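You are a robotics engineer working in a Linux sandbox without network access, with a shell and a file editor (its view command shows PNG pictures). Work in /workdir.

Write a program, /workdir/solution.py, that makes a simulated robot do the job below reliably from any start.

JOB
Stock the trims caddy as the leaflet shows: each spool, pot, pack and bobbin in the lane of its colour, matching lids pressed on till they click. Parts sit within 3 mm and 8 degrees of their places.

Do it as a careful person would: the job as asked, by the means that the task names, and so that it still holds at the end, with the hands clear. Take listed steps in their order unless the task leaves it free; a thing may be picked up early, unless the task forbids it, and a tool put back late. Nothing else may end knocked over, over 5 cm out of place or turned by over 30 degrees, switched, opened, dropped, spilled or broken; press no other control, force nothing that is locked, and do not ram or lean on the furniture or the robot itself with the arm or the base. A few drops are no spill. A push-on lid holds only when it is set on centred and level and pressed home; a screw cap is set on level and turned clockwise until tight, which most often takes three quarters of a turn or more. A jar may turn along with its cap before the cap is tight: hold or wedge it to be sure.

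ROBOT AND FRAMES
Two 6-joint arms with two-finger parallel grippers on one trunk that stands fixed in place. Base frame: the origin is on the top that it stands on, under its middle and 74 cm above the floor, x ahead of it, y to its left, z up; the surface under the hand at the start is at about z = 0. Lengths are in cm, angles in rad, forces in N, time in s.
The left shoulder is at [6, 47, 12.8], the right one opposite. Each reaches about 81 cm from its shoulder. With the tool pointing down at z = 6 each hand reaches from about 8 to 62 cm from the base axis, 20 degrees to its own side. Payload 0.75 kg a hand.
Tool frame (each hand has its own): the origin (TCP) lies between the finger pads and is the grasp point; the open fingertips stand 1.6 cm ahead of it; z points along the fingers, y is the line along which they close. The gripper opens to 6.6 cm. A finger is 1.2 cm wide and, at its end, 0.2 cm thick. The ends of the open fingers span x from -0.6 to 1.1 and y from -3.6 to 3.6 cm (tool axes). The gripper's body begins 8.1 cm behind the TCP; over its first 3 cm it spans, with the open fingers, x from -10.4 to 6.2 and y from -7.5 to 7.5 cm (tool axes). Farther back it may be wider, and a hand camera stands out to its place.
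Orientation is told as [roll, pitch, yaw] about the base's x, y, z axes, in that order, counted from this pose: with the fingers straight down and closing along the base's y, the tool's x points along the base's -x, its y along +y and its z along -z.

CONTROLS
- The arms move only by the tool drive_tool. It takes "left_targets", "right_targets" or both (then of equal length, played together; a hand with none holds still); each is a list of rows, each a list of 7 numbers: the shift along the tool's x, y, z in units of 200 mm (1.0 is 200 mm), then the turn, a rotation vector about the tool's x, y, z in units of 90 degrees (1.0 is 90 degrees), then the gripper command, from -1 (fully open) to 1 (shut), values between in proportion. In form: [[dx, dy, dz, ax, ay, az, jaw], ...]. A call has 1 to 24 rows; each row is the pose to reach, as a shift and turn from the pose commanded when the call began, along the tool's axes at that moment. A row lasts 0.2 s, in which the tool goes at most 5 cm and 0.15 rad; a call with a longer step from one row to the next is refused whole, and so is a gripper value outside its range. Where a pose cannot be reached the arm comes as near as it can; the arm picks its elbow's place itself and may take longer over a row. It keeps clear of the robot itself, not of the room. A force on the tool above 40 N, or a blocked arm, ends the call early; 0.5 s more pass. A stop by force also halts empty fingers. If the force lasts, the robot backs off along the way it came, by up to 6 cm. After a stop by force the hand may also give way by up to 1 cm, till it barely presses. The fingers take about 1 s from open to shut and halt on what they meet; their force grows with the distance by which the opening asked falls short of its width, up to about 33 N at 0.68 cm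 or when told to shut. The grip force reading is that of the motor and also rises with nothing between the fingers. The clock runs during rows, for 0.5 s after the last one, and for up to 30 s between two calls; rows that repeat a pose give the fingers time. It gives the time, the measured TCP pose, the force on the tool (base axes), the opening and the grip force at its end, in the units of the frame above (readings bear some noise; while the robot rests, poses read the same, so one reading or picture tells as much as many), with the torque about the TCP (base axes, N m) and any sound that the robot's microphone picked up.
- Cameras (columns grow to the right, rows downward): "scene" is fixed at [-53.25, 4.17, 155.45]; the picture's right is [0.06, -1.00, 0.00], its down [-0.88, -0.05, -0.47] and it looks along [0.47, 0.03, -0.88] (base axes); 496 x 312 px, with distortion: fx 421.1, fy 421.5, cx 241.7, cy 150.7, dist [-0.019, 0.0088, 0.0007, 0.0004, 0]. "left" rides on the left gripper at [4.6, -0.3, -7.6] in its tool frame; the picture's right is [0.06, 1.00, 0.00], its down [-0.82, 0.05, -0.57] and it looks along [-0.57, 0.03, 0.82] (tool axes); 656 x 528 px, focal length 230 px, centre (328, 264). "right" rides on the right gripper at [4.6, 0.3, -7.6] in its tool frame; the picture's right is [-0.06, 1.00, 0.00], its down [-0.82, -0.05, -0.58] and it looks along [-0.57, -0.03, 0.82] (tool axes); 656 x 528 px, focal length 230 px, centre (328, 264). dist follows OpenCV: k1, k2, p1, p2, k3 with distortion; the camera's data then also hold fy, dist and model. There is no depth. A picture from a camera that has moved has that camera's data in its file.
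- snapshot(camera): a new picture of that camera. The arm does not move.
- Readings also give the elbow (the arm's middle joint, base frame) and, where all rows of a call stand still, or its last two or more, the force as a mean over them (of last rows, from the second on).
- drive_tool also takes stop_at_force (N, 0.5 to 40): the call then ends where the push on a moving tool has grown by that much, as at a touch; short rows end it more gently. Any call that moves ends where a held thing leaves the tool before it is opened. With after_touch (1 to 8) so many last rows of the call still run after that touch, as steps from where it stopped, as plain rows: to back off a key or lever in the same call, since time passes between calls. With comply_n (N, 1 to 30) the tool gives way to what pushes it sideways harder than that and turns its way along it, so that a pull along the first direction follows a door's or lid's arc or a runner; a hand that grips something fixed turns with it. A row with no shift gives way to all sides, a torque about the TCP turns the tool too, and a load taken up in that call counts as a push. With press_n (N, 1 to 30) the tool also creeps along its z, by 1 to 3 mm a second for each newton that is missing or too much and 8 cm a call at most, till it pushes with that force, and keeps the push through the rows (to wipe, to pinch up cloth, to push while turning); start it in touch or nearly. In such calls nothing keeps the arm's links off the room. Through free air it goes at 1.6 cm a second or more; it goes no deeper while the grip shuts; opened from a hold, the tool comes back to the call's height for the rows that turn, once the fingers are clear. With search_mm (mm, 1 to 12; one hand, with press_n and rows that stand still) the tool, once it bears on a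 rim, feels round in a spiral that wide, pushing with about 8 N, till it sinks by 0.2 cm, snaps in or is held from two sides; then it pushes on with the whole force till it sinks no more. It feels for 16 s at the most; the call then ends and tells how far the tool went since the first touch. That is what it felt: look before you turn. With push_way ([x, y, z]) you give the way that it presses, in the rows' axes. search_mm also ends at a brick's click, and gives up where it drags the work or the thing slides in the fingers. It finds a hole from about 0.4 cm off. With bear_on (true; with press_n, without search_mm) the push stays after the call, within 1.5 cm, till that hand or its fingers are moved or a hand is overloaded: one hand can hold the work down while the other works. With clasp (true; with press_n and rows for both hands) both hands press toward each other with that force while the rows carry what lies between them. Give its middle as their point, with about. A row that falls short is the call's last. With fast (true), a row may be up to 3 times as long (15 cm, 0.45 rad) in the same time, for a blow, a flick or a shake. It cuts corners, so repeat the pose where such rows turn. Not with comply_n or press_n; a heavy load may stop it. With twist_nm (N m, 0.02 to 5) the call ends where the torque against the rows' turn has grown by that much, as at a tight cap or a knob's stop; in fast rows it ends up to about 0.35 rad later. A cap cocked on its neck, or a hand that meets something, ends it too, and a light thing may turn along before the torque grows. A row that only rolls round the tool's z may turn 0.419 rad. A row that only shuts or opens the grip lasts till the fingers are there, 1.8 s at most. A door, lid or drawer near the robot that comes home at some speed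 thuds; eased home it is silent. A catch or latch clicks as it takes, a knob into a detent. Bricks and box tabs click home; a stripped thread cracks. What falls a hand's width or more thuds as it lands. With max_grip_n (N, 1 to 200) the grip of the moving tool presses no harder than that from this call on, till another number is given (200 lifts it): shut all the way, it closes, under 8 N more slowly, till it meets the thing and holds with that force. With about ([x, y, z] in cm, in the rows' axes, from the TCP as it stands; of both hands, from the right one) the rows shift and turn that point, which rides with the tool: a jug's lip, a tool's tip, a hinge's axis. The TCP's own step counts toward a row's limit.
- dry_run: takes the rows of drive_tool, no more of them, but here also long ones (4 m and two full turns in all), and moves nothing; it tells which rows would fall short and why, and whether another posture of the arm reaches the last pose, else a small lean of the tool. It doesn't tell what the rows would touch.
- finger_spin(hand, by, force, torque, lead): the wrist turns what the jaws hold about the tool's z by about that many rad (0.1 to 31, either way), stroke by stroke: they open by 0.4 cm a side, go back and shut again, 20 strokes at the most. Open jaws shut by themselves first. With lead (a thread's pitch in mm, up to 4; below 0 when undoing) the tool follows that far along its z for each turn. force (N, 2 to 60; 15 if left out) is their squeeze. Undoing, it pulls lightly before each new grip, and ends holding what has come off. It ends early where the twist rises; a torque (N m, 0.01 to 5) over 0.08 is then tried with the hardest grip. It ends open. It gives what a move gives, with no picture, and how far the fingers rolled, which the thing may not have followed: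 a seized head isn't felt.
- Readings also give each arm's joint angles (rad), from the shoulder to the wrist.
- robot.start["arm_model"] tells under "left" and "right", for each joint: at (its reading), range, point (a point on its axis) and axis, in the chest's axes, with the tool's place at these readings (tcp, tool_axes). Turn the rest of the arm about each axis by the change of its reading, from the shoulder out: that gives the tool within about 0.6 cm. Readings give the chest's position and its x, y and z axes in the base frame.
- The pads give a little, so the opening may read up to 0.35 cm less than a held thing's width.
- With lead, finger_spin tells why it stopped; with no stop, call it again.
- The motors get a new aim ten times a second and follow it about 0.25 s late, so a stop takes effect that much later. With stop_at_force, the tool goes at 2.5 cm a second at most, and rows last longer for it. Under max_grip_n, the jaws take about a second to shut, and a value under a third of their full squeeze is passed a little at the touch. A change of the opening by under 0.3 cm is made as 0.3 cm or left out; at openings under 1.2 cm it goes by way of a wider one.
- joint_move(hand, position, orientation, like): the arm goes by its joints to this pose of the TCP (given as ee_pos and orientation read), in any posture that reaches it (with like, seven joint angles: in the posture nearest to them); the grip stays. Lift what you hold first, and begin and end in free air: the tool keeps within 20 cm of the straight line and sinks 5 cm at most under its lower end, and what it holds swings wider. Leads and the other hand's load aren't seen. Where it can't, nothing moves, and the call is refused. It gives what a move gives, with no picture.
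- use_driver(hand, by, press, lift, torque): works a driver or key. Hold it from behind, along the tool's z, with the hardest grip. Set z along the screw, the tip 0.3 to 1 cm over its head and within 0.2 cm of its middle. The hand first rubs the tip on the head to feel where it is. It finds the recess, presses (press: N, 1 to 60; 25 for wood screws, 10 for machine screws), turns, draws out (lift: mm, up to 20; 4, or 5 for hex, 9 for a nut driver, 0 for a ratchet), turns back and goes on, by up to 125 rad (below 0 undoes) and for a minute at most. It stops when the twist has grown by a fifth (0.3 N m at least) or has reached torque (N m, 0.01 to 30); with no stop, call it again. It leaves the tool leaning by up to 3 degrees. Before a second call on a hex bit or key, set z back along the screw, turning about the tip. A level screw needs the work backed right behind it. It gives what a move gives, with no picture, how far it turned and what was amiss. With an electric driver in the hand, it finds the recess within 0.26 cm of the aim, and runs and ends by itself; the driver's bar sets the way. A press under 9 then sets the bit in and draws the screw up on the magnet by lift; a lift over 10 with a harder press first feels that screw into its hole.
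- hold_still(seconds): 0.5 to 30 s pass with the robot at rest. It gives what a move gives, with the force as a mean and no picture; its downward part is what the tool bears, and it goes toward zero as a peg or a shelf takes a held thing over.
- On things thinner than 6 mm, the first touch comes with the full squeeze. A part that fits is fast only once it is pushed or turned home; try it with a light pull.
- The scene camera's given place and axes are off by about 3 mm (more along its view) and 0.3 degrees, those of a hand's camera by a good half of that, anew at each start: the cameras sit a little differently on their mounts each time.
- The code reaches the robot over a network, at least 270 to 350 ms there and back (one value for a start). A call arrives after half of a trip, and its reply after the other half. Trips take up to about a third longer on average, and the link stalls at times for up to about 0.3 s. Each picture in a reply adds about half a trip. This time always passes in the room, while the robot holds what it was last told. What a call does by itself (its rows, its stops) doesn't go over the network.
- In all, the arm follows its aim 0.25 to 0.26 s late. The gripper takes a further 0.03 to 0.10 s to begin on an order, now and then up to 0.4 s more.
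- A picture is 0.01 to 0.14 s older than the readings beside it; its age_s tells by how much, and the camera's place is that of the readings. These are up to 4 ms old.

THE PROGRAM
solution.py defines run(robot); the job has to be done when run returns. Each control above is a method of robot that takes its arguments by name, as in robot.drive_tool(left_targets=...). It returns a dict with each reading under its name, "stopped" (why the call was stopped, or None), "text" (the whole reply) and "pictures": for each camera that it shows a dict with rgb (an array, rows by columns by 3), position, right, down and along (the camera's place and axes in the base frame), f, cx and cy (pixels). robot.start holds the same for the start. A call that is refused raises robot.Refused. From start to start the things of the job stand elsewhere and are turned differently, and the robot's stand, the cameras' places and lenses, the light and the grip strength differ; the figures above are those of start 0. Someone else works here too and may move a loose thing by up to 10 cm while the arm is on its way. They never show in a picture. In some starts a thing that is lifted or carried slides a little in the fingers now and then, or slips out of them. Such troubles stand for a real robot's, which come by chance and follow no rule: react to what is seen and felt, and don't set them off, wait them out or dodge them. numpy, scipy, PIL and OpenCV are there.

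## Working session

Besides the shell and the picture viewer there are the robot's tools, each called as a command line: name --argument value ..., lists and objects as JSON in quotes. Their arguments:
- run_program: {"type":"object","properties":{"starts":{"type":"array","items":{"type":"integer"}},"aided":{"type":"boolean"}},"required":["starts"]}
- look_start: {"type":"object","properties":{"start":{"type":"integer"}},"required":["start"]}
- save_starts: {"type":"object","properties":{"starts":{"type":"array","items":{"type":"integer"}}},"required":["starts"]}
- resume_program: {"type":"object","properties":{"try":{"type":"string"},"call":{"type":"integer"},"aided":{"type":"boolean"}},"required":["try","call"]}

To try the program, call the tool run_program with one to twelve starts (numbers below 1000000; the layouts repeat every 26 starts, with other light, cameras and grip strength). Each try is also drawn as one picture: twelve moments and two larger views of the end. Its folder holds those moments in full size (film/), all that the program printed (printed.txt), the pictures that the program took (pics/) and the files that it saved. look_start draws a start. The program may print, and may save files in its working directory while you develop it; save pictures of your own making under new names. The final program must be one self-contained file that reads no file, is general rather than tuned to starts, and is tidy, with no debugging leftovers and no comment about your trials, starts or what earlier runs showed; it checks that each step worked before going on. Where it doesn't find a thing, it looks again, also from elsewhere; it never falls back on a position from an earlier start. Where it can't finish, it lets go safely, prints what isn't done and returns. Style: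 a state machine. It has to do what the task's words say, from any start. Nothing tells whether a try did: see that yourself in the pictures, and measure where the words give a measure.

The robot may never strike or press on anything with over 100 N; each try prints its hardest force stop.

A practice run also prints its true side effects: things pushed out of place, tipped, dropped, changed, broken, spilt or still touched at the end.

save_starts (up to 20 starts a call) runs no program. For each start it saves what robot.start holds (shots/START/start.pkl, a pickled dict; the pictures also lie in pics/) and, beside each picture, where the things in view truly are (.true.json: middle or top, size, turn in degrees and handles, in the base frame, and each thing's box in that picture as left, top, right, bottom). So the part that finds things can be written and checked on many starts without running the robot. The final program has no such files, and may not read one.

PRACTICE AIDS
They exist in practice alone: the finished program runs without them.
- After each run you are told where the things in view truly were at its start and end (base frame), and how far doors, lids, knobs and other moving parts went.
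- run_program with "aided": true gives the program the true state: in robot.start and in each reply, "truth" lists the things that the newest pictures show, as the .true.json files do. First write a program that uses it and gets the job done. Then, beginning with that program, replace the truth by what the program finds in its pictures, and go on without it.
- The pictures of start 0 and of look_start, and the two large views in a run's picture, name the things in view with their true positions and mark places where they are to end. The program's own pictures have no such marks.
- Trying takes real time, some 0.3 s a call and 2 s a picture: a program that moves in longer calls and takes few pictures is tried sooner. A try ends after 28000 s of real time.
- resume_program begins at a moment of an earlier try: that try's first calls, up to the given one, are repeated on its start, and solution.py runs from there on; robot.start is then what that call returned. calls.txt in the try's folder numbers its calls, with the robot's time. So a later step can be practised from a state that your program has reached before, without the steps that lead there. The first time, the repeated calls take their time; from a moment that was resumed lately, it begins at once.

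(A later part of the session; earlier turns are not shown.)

```bash
cd /workdir; grep -n -B14 -A26 "out of reach" runs/025_start56*/trace.txt | cut -c1-170; echo ------; grep -n -B26 -A26 "does not show" runs/025_start82*/trace.txt | cut -c1-170
```

```text
385-      feel [27.41 -0.69  6.93] [ 1.3 -2.8  1.4]
386-      slide #374 z 6.17 [ 1.2 -0.   8.2] [-4.4 12.3  9.1] gap 1.52
387-   held #375 0.76/47 [ 1.5  0.   1.9 -0.2 -9.9  0.2] true seat [0.4 0.1 0.9]|14
388-   Caddy #375 0.70/255 [-0.3  0.1  0.1  0.1  0.   0. ]
389-   held #378 0.81/43 [ 1.8  0.  -1.3 -0.1 -7.5  0.1] true seat [0.3 0.  3.6]|4
390-   Caddy #378 0.71/291 [0.1 0.2 0.4 0.1 0.  0. ]
391-      slide #379 z 9.05 [-0.3  0.1  0.6] [-2.2  4.3 -0.7] gap 1.52
392-      slide #380 z 8.40 [ 0.6  0.8 -4.6] [ 3.8 -9.9 -0.9] gap 1.52
393-      slide #381 z 7.75 [-0.3  0.4  0.4] [  4.5 -10.5  -0.6] gap 1.52
394-      slide #382 z 6.95 [0.1 0.1 2.9] [ 0.  -0.9 -2.6] gap 1.52
395-      slide #383 z 6.55 [-0.3 -1.  -1. ] [ 0.4 -2.4  2. ] gap 1.52
396-      slide #384 z 6.03 [ 1.  -0.3  3. ] [-0.6  2.7 -2. ] gap 1.52
397-   held #385 0.77/44 [ 1.7  0.   1.6 -0.2 -4.1  0.2] true seat [0.1 0.1 0.3]|4
398-   Caddy #385 0.70/275 [-0.1  0.4  0.5  0.2 -0.  -0. ]
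399:>>> pink pack: a pose is out of reach
400-[385 752s] recover  
401-[386 754s] carry  
402-   held #390 0.76/43 [-0.6 -0.1 -2.2 -0.   0.3 -0.3] true seat [0.3 0.  7.2]|8
403-   Caddy #390 0.74/348 [ 0.7 -0.5  0.3  0.2  0.2  0. ]
404-[390 763s] insert  
405-   held #392 0.74/43 [ 0.1 -0.  -0.4 -0.   0.4 -0.2] true seat [0.2 0.2 3.9]|8
406-   Caddy #392 0.72/330 [-0.  -0.2  0.3  0.2  0.1 -0. ]
407-      slide #393 z 9.11 [ 1.1 -0.1 -0.6] [0.3 0.5 1.6] gap 1.52
408-      slide #394 z 8.46 [ 0.3  0.7 -0.8] [-0.2 -1.   1.6] gap 1.52
409-      slide #395 z 7.81 [-0.5  0.8  0.3] [-0.1  0.   1.8] gap 1.52
410-      slide #396 z 7.01 [-0.7  0.3  0.4] [0.  1.9 5.3] gap 1.52
411-      slide #397 z 6.09 [ 0.5 -1.9  9.2] [-3.6  9.4 15.6] gap 1.52
412-   held #398 0.74/41 [ 0.7 -0.3  2.8  0.1 -0.1 -0.3] true seat [0.4 0.1 1.1]|8
413-   Caddy #398 0.74/264 [-0.   0.   0.4  0.2  0.1  0.1]
414-   held #401 0.77/43 [-1.3  0.1 -2.4 -0.1  4.   0.5] true seat [0.4 0.1 3.8]|9
415-   Caddy #401 0.73/318 [-0.4  0.5 -0.   0.2  0.2 -0.1]
416-      slide #402 z 9.08 [-0.6  0.2 -0.8] [-1.5  2.1  0.6] gap 1.52
417-      slide #403 z 8.43 [-0.8  0.4 -1.2] [ 0.4 -0.2  2.4] gap 1.52
418-      slide #404 z 7.78 [-1.3  0.1 -1.4] [-0.5 -0.5  0.5] gap 1.52
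419-      slide #405 z 6.98 [-0.2 -1.5  1.5] [0.2 0.8 5.3] gap 1.52
420-      slide #406 z 6.06 [0.2 0.6 6.4] [-3.5  8.9 12.9] gap 1.52
421-   held #407 0.70/42 [-2.8  0.3  5.8  0.   3.1  0.7] true seat [0.1 0.1 0.9]|13
422-   Caddy #407 0.72/250 [ 0.5 -0.6  0.5  0.2  0.1  0. ]
423-   held #410 0.69/41 [ 0.9 -0.1 -0.7  0.2 -3.7 -0.3] true seat [-0.   0.1  3.4]|10
424-   Caddy #410 0.74/264 [ 0.   0.2  0.   0.2  0.1 -0. ]
425-      slide #411 z 8.58 [-1.  -1.   0.8] [ 3.5 -5.7 -0.1] gap 1.52
------
373-[366 731s] insert  
374-   held #368 0.67/63 [-0.  -0.2  0.1  0.3  0.   0.7] true seat [0.2 0.1 3.6]|1
375-   Caddy #368 0.73/277 [-0.3  0.2  0.3  0.2 -0.   0.1]
376-      slide #369 z 8.91 [-0.2 -0.8 -2.2] [ 2.8 -8.2  0.1] gap 1.5
377-      slide #370 z 8.26 [-0.5  0.4 -0.9] [ 3.1 -7.4  0.2] gap 1.5
378-      slide #371 z 7.61 [-0.4 -0.4  0.1] [-0.5  1.8 -0.1] gap 1.5
379-      slide #372 z 6.81 [ 0.4 -0.9  4.4] [-2.5  2.7  7.2] gap 1.5
380-   held #375 0.65/62 [ 0.2  0.3  0.  -0.  -1.5 -0.6] true seat [ 0.2 -0.1  3.8]|2
381-   Caddy #375 0.73/278 [0.4 0.1 0.2 0.2 0.  0. ]
382-      slide #376 z 8.88 [1.2 0.4 1.3] [-1.7  6.7 -1. ] gap 1.5
383-      slide #377 z 8.23 [ 0.3  0.3 -1.5] [ 1.  -1.6  1.6] gap 1.5
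384-      slide #378 z 7.58 [ 0.6 -0.2  0.7] [ 0.1 -1.8  1.9] gap 1.5
385-      slide #379 z 6.78 [ 0.8 -0.5  4.9] [ 0.   0.6 10.7] gap 1.5
386-   #380 drive_tool stopped in row 5 (left hand): it sank and bears again, or is held from two sides; the commanded pose is now the measured one None
387-      feel [27.49 -1.09  6.81] [-2.6  5.7 -0.5]
388-      slide #382 z 5.86 [1.4 2.1 5.4] [-5.4 10.1 13.5] gap 1.5
389-   held #383 0.65/43 [-1.8 -0.  -2.2  0.  -6.2 -0.1] true seat [0.1 0.1 0.7]|18
390-   Caddy #383 0.68/250 [-0.3 -0.2  0.2  0.2  0.1 -0.1]
391-[383 773s] release  true seat [0.1 0.1 0.7]|18
392-   Caddy #387 0.72/365 [ 0.3 -0.4 -0.4  0.1  0.   0. ]
393-   seated? pink pack [387] False true seat [0.2 0.1 0.7]|18
394-   Caddy #389 0.75/419 [ 0.3  0.   0.1  0.1  0.1 -0. ]
395-   Caddy #391 0.67/391 [ 0.7 -0.   0.3  0.   0.1 -0.1]
396-   Caddy #393 0.75/272 [ 0.4 -0.   0.   0.1  0.   0.1]
397-   Caddy #395 0.75/363 [ 1.   0.2  0.8  0.1 -0.   0.1]
398-   seated? pink pack [389, 391, 393, 395] False true seat [0.2 0.1 0.7]|18
399:>>> pink pack: it does not show in its place
400-[395 794s] recover  
401-[395 794s] choose  true seat [0.2 0.1 0.7]|18
402-[395 794s] seek pink pack true seat [0.2 0.1 0.7]|18
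403-   Caddy #397 0.71/457 [ 1.1 -0.1  0.1 -0.  -0.   0. ]
404-   Caddy #399 0.59/482 [-0.2  0.7 -0.1 -0.   0.1 -0.2]
405-   Caddy #402 0.64/348 [-1.  -0.5 -0.   0.1  0.2  0.5]
406-   Caddy #404 0.68/427 [ 0.6  0.  -0.1 -0.  -0.1 -0.3]
407-   Caddy #397 0.71/460 [ 0.6 -0.3  0.1 -0.  -0.  -0. ]
408-   Caddy #399 0.60/480 [ 0.4  0.4 -0.1 -0.   0.1 -0.2]
409-   Caddy #402 0.64/345 [-0.6 -0.   0.   0.1  0.2  0.3]
410-   Caddy #404 0.68/437 [-0.  -0.  -0.1 -0.  -0.1  0. ]
411-   seated? pink pack [397, 399, 402, 404] False true seat [0.2 0.1 0.7]|18
412-   Caddy #397 0.71/460 [ 0.6 -0.3  0.1 -0.  -0.  -0. ]
413-   Caddy #399 0.60/480 [ 0.4  0.4 -0.1 -0.   0.1 -0.2]
414-   Caddy #402 0.64/345 [-0.6 -0.   0.   0.1  0.2  0.3]
415-   Caddy #404 0.68/437 [-0.  -0.  -0.1 -0.  -0.1  0. ]
416-   rummage 4 (array([27.5, -0.7,  4.5]), 18) true seat [0.2 0.1 0.7]|18
417-[404 814s] choose  true seat [0.2 0.1 0.7]|18
418-[404 814s] approach pink pack true seat [0.2 0.1 0.7]|18
419-   plan left cost 0.1 lean 18 grip [0.29 0.   2.3 ] 0 rest None
420-   Caddy #406 0.76/384 [ 0.3 -0.4  0.2  0.2 -0.  -0.1]
421-   track #406 0.74/95 [-0.3  0.4  0.1  0.5  0.  -0.3]
422-   track #408 0.71/191 [ 0.2  0.1  0.3  0.5 -0.1  0.2]
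423-[408 834s] grasp  
424-      slide #410 z 6.84 [0.1 1.  0.6] [ 0.8 -0.6  1.5] gap 2.99
425-   held #414 0.68/65 [ 1.3 -0.1  1.4 -0.  -0.6 -0.4] true seat [ 0.1 -0.   6. ]|18
```

```bash
cd /workdir; cat src/j_job.py
```

```text
# ---------------------------------------------------------------- the job

MOST_SETBACKS, MOST_SEARCHES, MOST_PRESSES, MOST_CHOICES = 9, 4, 3, 200
PACK_GRIP = 16


class Job:
    """The state machine. Each state is a method that returns the next one, or None at the end.

    wake -> survey -> choose -> approach -> grasp -> carry -> insert -> release -> choose ... -> inspect -> finish
    From choose it also goes to seek and press, from carry to set_down, and after any setback to recover.
    """

    def __init__(self, robot):
        self.robot, self.scene = robot, Scene(robot)
        self.arm = self.scene.arms[0]
        self.part = self.move = self.hold = self.place = None
        self.surveys = self.choices = self.inspections = self.patience = 0

    def run(self):
        state, failures = self.wake, 0
        while state and failures < 6:
            try:
                state, failures = state(), 0
            except (Setback, ValueError, self.robot.Refused) as setback:
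                print(f"{self.part.name if self.part else state.__name__}: {setback}")
                if self.part:
                    self.part.setbacks += 1
                failures += 1
                state = self.recover if failures < 4 and state != self.finish else self.finish
        left = [part.name for part in self.scene.parts if not part.done]
        print("Not done: " + ", ".join(left) if left else "The caddy is stocked.")

    # ------------------------------------------------------------ states

    def wake(self):
        """Bring both arms to their parking places and set their cameras' white balance."""
        for arm in self.scene.arms:
            travel(self.scene, arm, view_pose(arm, *PARKED))
            arm.table_colour = table_colour([arm.picture()["rgb"], self.robot.start["pictures"][arm.side]["rgb"]])
        return self.survey

    def survey(self):
        self.surveys += 1
        if self.surveys > 3:
            return self.finish
        survey(self.scene, [(0, 0, 0), (-5, 0, 2), (3, 0, 3)][self.surveys - 1])
        return self.choose

    def choose(self):
        """Take the next part in the leaflet's order, once every part that went missing has been looked for."""
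        self.choices += 1
        if self.choices > MOST_CHOICES:
            return self.finish
        for self.part in self.scene.parts:
            if self.part.pose is None and self.part.searches < 2:
                return self.seek
        waiting = [part for part in self.scene.parts if not part.done and part.setbacks < MOST_SETBACKS
                   and part.presses < MOST_PRESSES and (part.pose is not None or part.searches < MOST_SEARCHES)
                   and (part.kind != "lid" or self.scene.part("pot", part.colour).seated)]
        if not waiting:
            self.part = None
            return self.inspect
        self.part = min(waiting, key=lambda part: (KINDS.index(part.kind), part.setbacks // 3))
        return self.seek if self.part.pose is None else self.press if self.part.seated else self.approach

    def seek(self):
        """Look for a part round the place where it was last seen, or else all over the table."""
        scene, part = self.scene, self.part
        part.searches += 1
        if part.last_seen is not None and part.searches % 2:
            views = self.look_round(part.last_seen, 4, 19 + part.searches)
            xs, ys = part.last_seen[:2, None] + (-15, 15)
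        else:
            views, offset = [], shift(*(part.searches - 2) * np.array([-1, 0, 1.0]))
            for self.arm in (self.arm, scene.other(self.arm)):
                views += tour(scene, self.arm, [offset @ view_pose(self.arm, *place) for place in (OVERVIEW, *SWEEP)])
            xs, ys = TABLE_XS, 0.88 * scene.sides()
        self.review(views)
        near_caddy = part.last_seen is not None and np.linalg.norm(part.last_seen - scene.caddy.pose[:3, 3]) < 20
        if part.pose is None and near_caddy:
            rummage(scene, part, self.by_caddy(views))
        find(scene, views, xs, ys)
        return self.choose

    def approach(self):
        """Bring a hand over the part and see that it is still there."""
        scene, part = self.scene, self.part
        self.move = plan_move(scene, part)
        if self.move is None:
            part.lose()
            raise Setback("there is no way to take it to its place")
        self.arm = arm = self.move.arm
        part.failed_grasps.append(self.move.tool(part.pose))
        park(scene, scene.other(arm))
        arm.opening = OPEN
        travel(scene, arm, self.move.tool(part.pose) @ shift(z=-STANDOFF))
        views = [scene.look(arm)]
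        if self.caddy_has_moved(views[0]):
            return self.find_caddy
        support = self.follow_part(views)
        arm.opening = self.move.grip.openings()[0]
        arm.slide(self.move.tool(part.pose) @ shift(z=-3.8))
        self.follow_part(views + [scene.look(arm)], 0.7 * support)
        return self.grasp

    def grasp(self):
        arm, part, grip = self.arm, self.part, self.move.grip
        target = self.move.tool(part.pose)
        arm.slide(target @ shift(z=-1.3), 0.8)
        arm.slide(target, 0.5)
        arm.settle(target)
        miss = step_between(target, arm.pose)
        part.lose()
        if np.linalg.norm(miss[:3]) > 0.5:
            raise Setback("the fingers met something on the way")
        arm.grip(0, PACK_GRIP if part.kind == "pack" else FULL_GRIP)
        if not -0.55 < arm.gap - grip.widths[0] < 0.15:
            arm.grip(grip.openings()[0])
            raise Setback("the fingers did not close on it")
        self.hold = invert(grip.poses[0] @ nudge(miss * (1, 0, 1, 0, 1, 0)))
        self.patience = min(part.setbacks + 3, MOST_SETBACKS)
        arm.slide(shift(z=2.5) @ arm.pose, 0.8)
        arm.withdraw(shift(z=3) @ arm.pose)
        part.failed_grasps.pop()
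        self.look_at_load()
        return self.carry

    def carry(self):
        """Bring the part over its seat, or over a rest on the table if it has to be taken anew."""
        scene, arm, part = self.scene, self.arm, self.part
        grip = Grips(invert(self.hold)[None], self.move.grip.widths, np.zeros(1))
        seating = self.move.rest is None
        goal = scene.caddy.pose @ part.seat if seating else self.move.rest
        costs, turned = reach_for(scene, arm, part, goal, grip, seating)
        if costs[0] > self.move.cost + 12 or part.setbacks >= self.patience:
            seating, turned = False, [any_rest(scene, arm, part, grip)]
        load = carry(self.hold, part.shape.skin)
        travel(scene, arm, shift(z=STANDOFF if seating else 4) @ turned[0] @ grip.poses[0], load)
        view = self.look_at_load()
        if self.caddy_has_moved(view):
            return self.find_caddy
        self.place = invert(scene.caddy.pose) @ turned[0] if seating else turned[0]
        return self.insert if seating else self.set_down

    def set_down(self):
        arm, target = self.arm, self.place @ invert(self.hold)
        arm.slide(shift(z=1) @ target, 0.8)
        arm.slide(shift(z=-0.15) @ target, 0.3)
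        self.part.pose, self.part.failed_grasps = shift(*(arm.pose @ self.hold - self.place)[:2, 3]) @ self.place, []
        self.part.transfers += 1
        self.part.setbacks += self.part.transfers > 3
        self.let_go()
        return self.choose

    def insert(self):
        """Lower the part on to its pin or into its pocket, aiming by pictures that show both."""
        scene, arm, part = self.scene, self.arm, self.part
        mouth, seat = part.depth, scene.caddy.pose @ self.place
        entered = mouth - (0.15 if part.kind == "lid" else 0.3)

        def height():
            return (arm.pose @ self.hold - seat)[2, 3]

        def lower(to, speed=0.3):
            arm.slide(shift(z=to) @ seat @ invert(self.hold), speed)

        def sight():
            view = self.look_at_load()
            fit = scene.caddy.sight(view, self.mask(view), scene.caddy.pose, 0.2)
            if fit.support > 0.35:
                scene.move_caddy(fit.pose)
                seat[:] = fit.pose @ self.place
            return fit.support > 0.35

        for peck in range(4):
            lower(mouth + 2.3, 0.8)
            if not sight():
                return self.find_caddy
            arm.clicked = False
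            for step in (1.6, 0.95, 0.3, -0.5):
                lower(mouth + step)
            if height() > entered and arm.force[2] < 7:
                lower(mouth - 0.9)
            if height() > entered and peck > (part.kind == "lid"):
                arm.feel()
            for again in (False, True) if height() < entered else ():
                lower(-0.1, 0.4)
                if part.kind == "lid":
                    arm.push((7, 13, 19, 24, 28, 32, 36))
                    return self.release
                if again:
                    arm.push((5,))
                sight()
                if height() < 0.3:
                    return self.release
                if height() > 0.9 or arm.force[2] > 9:
                    break
            arm.withdraw(shift(z=mouth + 3) @ seat @ invert(self.hold), 0.8)
        raise Setback("it does not go in")

    def release(self):
        """Let go of the part and see that it sits where it should."""
        part = self.part
        part.pose, part.presses = self.arm.pose @ self.hold, 0
        self.let_go()
        view = self.scene.look(self.arm)
        part.clicked = self.arm.clicked
        if not self.confirm(part, self.by_caddy([view])):
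            raise Setback("it does not show in its place")
        print(f"{part.name}: in place")
        return self.choose

    def press(self):
        """Press a lid that has not clicked yet with the shut fingertips."""
        scene, lid = self.scene, self.part
        self.move = plan_press(scene, lid)
        self.arm = arm = self.move.arm
        park(scene, scene.other(arm))
        arm.opening = OPEN
        travel(scene, arm, shift(z=4) @ self.move.tool(lid.pose))
        if self.caddy_has_moved(scene.look(arm)):
            return self.find_caddy
        arm.grip(0)
        arm.clicked = False
        for height, speed in ((1.5, 0.8), (0.5, 0.3), (-0.1, 0.3)):
            arm.slide(shift(z=height) @ self.move.tool(lid.pose), speed)
        arm.push((14, 42) if lid.presses else (10, 17, 23, 28))
        lid.presses += 1
        arm.slide(shift(z=4) @ self.move.tool(lid.pose), 0.8)
        arm.grip(OPEN)
        view = scene.look(arm)
        lid.clicked = arm.clicked
        if not self.confirm(lid, self.by_caddy([view])) or not lid.clicked:
            raise Setback("it is not pressed home")
        return self.choose

    def find_caddy(self):
        """Find the caddy again, from higher up."""
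        scene, arm = self.scene, self.arm
        load = carry(self.hold, self.part.shape.skin) if arm.holding else None
        middle = scene.caddy.pose[:3, 3]
        for dx, dy in ((0, 6), (-7, 12), (7, 12)):
            try:
                travel(scene, arm, shift(*middle[:2]) @ view_pose(arm, 4 + dx, dy, 20, -0.3, 0.2), load)
            except Setback:
                continue
            view = scene.look(arm)
            found = search_caddy(view, self.mask(view, seated=False))
            if found:
                scene.move_caddy(found[1].pose)
                self.part.setbacks += 1
                return self.recover
        raise Setback("the caddy is not to be seen")

    def inspect(self):
        """Look over the whole caddy once more, and go back to whatever is not in its place."""
        self.inspections += 1
        seated = [part for part in self.scene.parts if part.seated]
        if self.inspections > 3 or not seated:
            return self.finish
        views = self.look_round(self.scene.caddy.pose[:3, 3], 4, 22)
        self.review(views)
        views = self.by_caddy(views)
        for part in seated:
            covered = part.kind == "pot" and self.scene.part("lid", part.colour).seated
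            if not covered and not self.confirm(part, views):
                print(f"{part.name}: no longer in its place")
        return self.finish if all(part.seated for part in seated) else self.choose

    def recover(self):
        """Get clear after a setback, and go on with the part if it is still in the hand."""
        arm, part = self.arm, self.part
        if self.scene.leaflet.pose is None:
            return self.survey
        if arm.holding:
            arm.withdraw(shift(z=max(0.0, 10 - (arm.pose @ self.hold)[2, 3])) @ arm.pose, 0.8)
            return self.carry if part.setbacks < MOST_SETBACKS + 3 else self.finish
        if arm.opening == 0:
            part.last_seen = arm.pose[:3, 3] * (1, 1, 0) + 2 * UP
            arm.grip(self.move.grip.openings()[0])
        if arm.pose[2, 3] < 9:
            arm.withdraw(arm.pose @ shift(z=-3.5), 0.8)
        return self.choose

    def finish(self):
        """Lower whatever is still held, let go and take both hands away."""
        arm = self.arm
        if arm.holding:
            gap = self.scene.gap_under(self.part.shape, arm.pose @ self.hold)
            arm.slide(shift(z=-gap) @ arm.pose, 0.5, touching=True, stop_at_force=15)
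            self.let_go()
        for arm in (arm, self.scene.other(arm)):
            park(self.scene, arm)

    # ------------------------------------------------------------ steps that several states share

    def mask(self, view, seated=True):
        """Where a view is free of the fingers, their load and the parts."""
        load = [Body(self.part.shape, view.tool @ self.hold)] if self.arm.holding else []
        return view.mask(load + [part for part in self.scene.known() if seated or not part.seated])

    def caddy_has_moved(self, view):
        fit = self.scene.caddy.sight(view, self.mask(view), self.scene.caddy.pose, 0.35)
        if fit.count > 150 and fit.support > 0.45:
            self.scene.move_caddy(fit.pose)
        return fit.count > 150 and fit.support < 0.3

    def follow_part(self, views, least=0.0):
        """Correct the part's pose by views from close by, and tell how well they support it."""
        fit = track(self.scene, self.part, views)
        if fit.support < max(FAIR[self.part.kind], least) or distance(fit.pose, self.part.pose) > 1.5:
            self.part.lose()
            raise Setback("it is not where it was")
        self.part.pose = levelled(self.scene, self.part, fit.pose)
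        masks = [view.mask(self.scene.before(view, fit.pose, self.part)) for view in views]
        if self.part.kind in ("lid", "pot") and plain_face_is_over(self.part.kind, views, masks, fit.pose):
            self.part.pose = self.part.pose @ frame(OVER)
            raise Setback("it lies the other way up")
        return fit.support

    def look_at_load(self):
        view = self.scene.look(self.arm)
        fit = fit_held(self.part, view, self.hold)
        if not self.arm.holding:
            raise Setback("it has slipped out")
        if fit.support > 0.3:
            self.hold = invert(view.tool) @ fit.pose
        return view

    def let_go(self):
        arm = self.arm
        arm.grip(self.move.grip.openings()[0])
        arm.withdraw(arm.pose @ shift(z=-2.5), 0.6)
        arm.withdraw(arm.pose @ shift(z=-3))

    def look_round(self, point, count, away):
        """Views of a point from several sides, by the arm that is nearer to it."""
        self.arm = min(self.scene.arms, key=lambda arm: np.linalg.norm(point - arm.shoulder) - 8 * (arm is self.arm))
        park(self.scene, self.scene.other(self.arm))
        return tour(self.scene, self.arm, vantages(self.scene, self.arm, point, count, away))

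    def by_caddy(self, views):
        """The views that show the caddy, each moved so that it shows just where it is believed to be."""
        caddy = self.scene.caddy
        fits = [(view, caddy.sight(view, self.mask(view), caddy.pose, 0.25))
                for view in views if distance(view.pose, caddy.pose) < 36]
        return [view.moved(caddy.pose @ invert(fit.pose)) for view, fit in fits if fit.support > 0.3 and fit.count > 60]

    def check_seat(self, part, views):
        if is_seated(self.scene, part, views):
            part.seated, part.pose = True, self.scene.caddy.pose @ part.seat
            return True
        return False

    def confirm(self, part, views):
        """See that a part is on its seat, from more sides if need be. If it is not, it counts as lost."""
        if not (self.check_seat(part, views)
                or self.check_seat(part, self.by_caddy(self.look_round(part.pose[:3, 3], 4, 19)))):
            part.lose()
        return part.seated

    def review(self, views):
        """Bring the scene up to date with new views: the caddy, missing parts on their seats and moved parts."""
        scene = self.scene
        for view in views:
            found = self.caddy_has_moved(view) and search_caddy(view, self.mask(view, seated=False))
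            if found:
                scene.move_caddy(found[1].pose)
        placed = self.by_caddy(views)
        for part in scene.parts:
            if part.pose is None:
                self.check_seat(part, placed)
            elif not part.seated and has_gone(scene, part, views):
                part.lose()


def run(robot):
    Job(robot).run()
```

```bash
cd /workdir; sed -n 345,386p runs/025_start56*/trace.txt | cut -c1-170; echo ...; sed -n 425,450p runs/025_start56*/trace.txt | cut -c1-170; echo ------; sed -n 352,373p runs/025_start82*/trace.txt | cut -c1-170; echo ...;  sed -n 425,450p runs/025_start82*/trace.txt | cut -c1-170
```

```text
   Caddy #334 0.68/310 [-0.   0.1  0.2  0.1 -0.1  0. ]
      slide #335 z 9.13 [ 0.4 -0.4  1.8] [ 2.3 -5.4 -0.6] gap 1.52
      slide #336 z 8.48 [-1.3  1.  -3. ] [-1.3  2.2 -0.9] gap 1.52
      slide #337 z 7.83 [1.7 0.5 1.5] [-0.8  0.5  1.2] gap 1.52
      slide #338 z 7.03 [ 0.2 -0.4  2.4] [0.9 1.8 7.5] gap 1.52
   #339 drive_tool stopped in row 5 (left hand): it sank and bears again, or is held from two sides; the commanded pose is now the measured one None
      feel [27.61  7.29  6.16] [-0.1  2.8 -0.6]
      slide #341 z 6.11 [-0.6 -0.5  0.1] [-3.5  4.7  2.1] gap 1.52
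   held #342 0.70/61 [-0.9 -0.1  0.9 -0.  -0.7  0.2] true seat [0.1 0.  0.1]|2
   Caddy #342 0.64/290 [-0.5 -0.4  0.1  0.1 -0.1 -0.1]
[342 670s] release  true seat [0.1 0.  0.1]|2
   Caddy #346 0.68/408 [-0.2 -0.2 -1.1  0.  -0.   0.1]
   seated? black pack [346] True true seat [0.1 0.  0. ]|0
>>> black pack: in place
[346 677s] choose  true seat [0.1 0.  0. ]|0
[346 677s] approach pink pack true at [25.8, 22.1, 2.9]|0
   plan left cost 0.1 lean 0 grip [0.29 0.   2.3 ] 0 rest None
   Caddy #348 0.59/428 [ 1.7  0.1 -0.1  0.1 -0.1 -0.2]
   track #348 0.77/94 [-0.1  0.2  0.2 -0.3 -0.1  0. ]
   track #350 0.71/191 [ 0.3  0.1 -0.  -0.2  0.1 -0.1]
[350 683s] grasp  
      slide #352 z 5.18 [ 0.1  0.3 -0.1] [ 0.8 -0.6  1.9] gap 3.0
   held #356 0.58/62 [-0.   0.1  1.1 -0.   0.6 -0. ] true at [25.7, 22.1, 8.7]|1
[356 693s] carry  
   held #358 0.59/63 [-0.6 -0.2 -2.1 -0.3 -0.3 -0.1] true seat [-0.   0.2  7.2]|0
   Caddy #358 0.71/305 [-1.3  0.1  0.3  0.1  0.   0.2]
[358 697s] insert  
   held #360 0.58/64 [ 0.   0.  -0.1  0.3 -0.1  0.1] true seat [0.3 0.  3.6]|0
   Caddy #360 0.71/294 [-0.1 -0.   0.7  0.1  0.   0. ]
      slide #361 z 9.27 [-0.3 -0.3 -0.7] [-0.2 -0.1  2. ] gap 1.52
      slide #362 z 8.62 [ 0.4  0.3 -0.1] [-0.3 -0.9  1.6] gap 1.52
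      slide #363 z 7.97 [-0.8  1.  -0.4] [-0.7  1.3  0.9] gap 1.52
      slide #364 z 7.17 [-0.7  0.1  4.3] [-0.3  3.3 12.6] gap 1.52
   held #367 0.54/63 [ 0.   0.1  0.   0.3 -0.1 -0.1] true seat [0.2 0.1 4. ]|0
   Caddy #367 0.70/297 [ 0.3 -0.2 -0.1  0.1  0.  -0. ]
      slide #368 z 9.19 [-0.6  0.3  1. ] [-0.5  1.2  1.1] gap 1.52
      slide #369 z 8.54 [-1.1  0.7 -2. ] [-3.2  5.4 -0.9] gap 1.52
      slide #370 z 7.89 [ 0.7 -0.8 -0.7] [ 0.7 -1.   1.5] gap 1.52
      slide #371 z 7.09 [0.9 0.1 4.4] [1.  0.  9.7] gap 1.52
   #372 drive_tool stopped in row 5 (left hand): it sank and bears again, or is held from two sides; the commanded pose is now the measured one None
      feel [27.41 -0.69  6.93] [ 1.3 -2.8  1.4]
      slide #374 z 6.17 [ 1.2 -0.   8.2] [-4.4 12.3  9.1] gap 1.52
...
      slide #411 z 8.58 [-1.  -1.   0.8] [ 3.5 -5.7 -0.1] gap 1.52
      slide #412 z 7.93 [-1.3 -0.3 -0.9] [0.1 0.6 0.6] gap 1.52
      slide #413 z 7.28 [ 0.2  0.3 -0.1] [ 0.3 -0.1  1.5] gap 1.52
      slide #414 z 6.48 [0.2 0.3 1.2] [0.3 0.4 5.2] gap 1.52
      slide #415 z 5.56 [0.3 0.9 8.5] [-3.7 10.7 14.1] gap 1.52
   held #416 0.67/44 [-1.6  0.2  2.5 -0.1  4.4  1. ] true seat [-0.1  0.1  0.6]|17
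   Caddy #416 0.75/237 [-0.  -0.1  0.4  0.2  0.2  0. ]
   held #419 0.61/43 [-0.8 -0.3  1.4  0.2 -0.2  0.4] true seat [-0.2 -0.   2.9]|12
   Caddy #419 0.74/259 [-0.  -0.1  0.3  0.2  0.2 -0. ]
      slide #420 z 8.28 [-0.  -0.3 -0.5] [ 2.9 -5.4 -0.4] gap 1.52
      slide #421 z 7.63 [-0.6  1.   0.2] [-0.2  0.9  1.2] gap 1.52
      slide #422 z 6.98 [-0.3 -0.2 -0.1] [0.9 0.3 1.9] gap 1.52
      slide #423 z 6.18 [ 0.  -0.5  3.1] [-2.4  5.5 12. ] gap 1.52
      feel [27.38  0.65  6.14] [-0.2 -0.4  2.5]
      slide #426 z 5.26 [-0.9 -2.3  4.1] [-4.8  8.7  7.1] gap 1.52
   held #427 0.77/41 [ 3.9 -0.2 -2.3  0.4  1.9  0.1] true seat [0.1 0.1 0. ]|0
   Caddy #427 0.71/239 [-3.2 -1.   0.6  0.3  0.1 -0.7]
[427 842s] release  true seat [0.1 0.1 0. ]|0
   Caddy #431 0.72/332 [-0.1 -0.  -0.   0.2  0.1  0.1]
   seated? pink pack [431] True true seat [0.1 0.1 0. ]|0
>>> pink pack: in place
[431 849s] choose  true seat [0.1 0.1 0. ]|0
[431 849s] approach white pack true at [32.7, 34.3, 2.9]|0
   plan left cost 1.1 lean 10 grip [0.06 0.   2.33] 10 rest None
   Caddy #434 0.52/149 [ 1.   0.3 -0.1 -0.   0.4  0.1]
   track #434 0.76/106 [-0.3  0.3 -0.4 -0.3 -0.1 -0.2]
------
      slide #347 z 7.31 [0.4 0.1 0.8] [0.1 0.3 1.1] gap 1.5
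      slide #348 z 6.51 [-0.5 -0.2 -0.4] [0.3 0.2 2. ] gap 1.5
      slide #349 z 5.59 [ 0.6 -0.5  1. ] [-0.6 -0.3  5.7] gap 1.5
   held #350 0.64/69 [-0.4  0.   0.2  0.1 -0.6  0.1] true seat [-0.   0.1  0. ]|1
   Caddy #350 0.59/236 [ 0.  -0.5  0.2  0.   0.  -0.1]
[350 703s] release  true seat [-0.   0.1  0. ]|1
   Caddy #354 0.69/370 [-0.1  0.6  0.   0.2  0.   0.2]
   seated? black pack [354] True true seat [-0.   0.1  0. ]|0
>>> black pack: in place
[354 710s] choose  true seat [-0.   0.1  0. ]|0
[354 710s] approach pink pack true at [25.8, 22.1, 2.9]|0
   plan left cost 0.1 lean 0 grip [0.29 0.   2.3 ] 0 rest None
   Caddy #356 0.61/442 [ 1.7 -0.2  1.7  0.1 -0.3 -0.2]
   track #356 0.77/94 [-1.5  0.3  0.4 -0.3  0.2 -0.1]
   track #358 0.74/189 [ 0.8 -0.2 -0.1 -0.2  0.1  0. ]
[358 716s] grasp  
      slide #360 z 5.14 [-0.8 -1.  -0.4] [ 0.1 -0.5  1.9] gap 2.99
   held #364 0.64/62 [-0.8  0.   1.5  0.1 -0.   0.2] true at [25.7, 22.0, 8.8]|0
[364 727s] carry  
   held #366 0.65/62 [-0.2 -0.   0.2 -0.1 -0.2 -0.2] true seat [-0.  -0.1  7.4]|0
   Caddy #366 0.73/285 [-1.9  0.5  0.2  0.1  0.   0.3]
[366 731s] insert  
...
   held #414 0.68/65 [ 1.3 -0.1  1.4 -0.  -0.6 -0.4] true seat [ 0.1 -0.   6. ]|18
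[414 845s] carry  
   held #416 0.64/65 [ 0.1  0.2 -0.1  0.2 -0.  -0.2] true seat [0.1 0.1 8. ]|1
   Caddy #416 0.74/305 [-0.3 -0.  -0.2  0.1 -0.1  0. ]
[416 848s] insert  
   held #418 0.63/65 [-0.  -0.   0.1  0.5  0.   0.6] true seat [ 0.1 -0.   3.7]|1
   Caddy #418 0.73/270 [-0.1  0.4  0.2  0.1  0.  -0. ]
      slide #419 z 9.06 [-1.1  0.  -1.4] [-0.4 -0.3  1.1] gap 1.5
      slide #420 z 8.41 [-0.5 -0.2  0.7] [-0.1 -0.9  1. ] gap 1.5
      slide #421 z 7.76 [-0.1 -0.8  0.5] [-0.5 -0.6  2.1] gap 1.5
      slide #422 z 6.96 [0.7 0.6 0.2] [-0.7 -0.3  1.7] gap 1.5
      slide #423 z 6.04 [0.7 0.  1. ] [ 0.5 -0.8  6.4] gap 1.5
   held #424 0.70/66 [ 0.2  0.1 -0.1 -0.1 -0.3 -0.1] true seat [0.1 0.1 0. ]|0
   Caddy #424 0.71/234 [-0.2 -0.   0.5  0.2  0.1 -0. ]
[424 861s] release  true seat [0.1 0.1 0. ]|0
   Caddy #428 0.73/360 [ 0.2 -0.  -0.1  0.2  0.   0.1]
   seated? pink pack [428] True true seat [0.1 0.1 0. ]|0
>>> pink pack: in place
[428 869s] choose  true seat [0.1 0.1 0. ]|0
[428 869s] approach white pack true at [32.7, 34.3, 2.9]|0
   plan left cost 0.8 lean 20 grip [-0.17  0.    2.32] 20 rest None
   Caddy #430 0.49/140 [ 0.5  1.6  0.2 -0.1  0.2  0.3]
   track #430 0.81/115 [ 0.4  0.2 -0.6 -0.2  0.4 -0.2]
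   track #432 0.79/231 [-0.4  0.2 -0.2 -0.3  0.4  0.1]
[432 877s] grasp  
      slide #434 z 5.22 [ 0.5  0.1 -0.3] [0.7 0.8 1.5] gap 2.99
```

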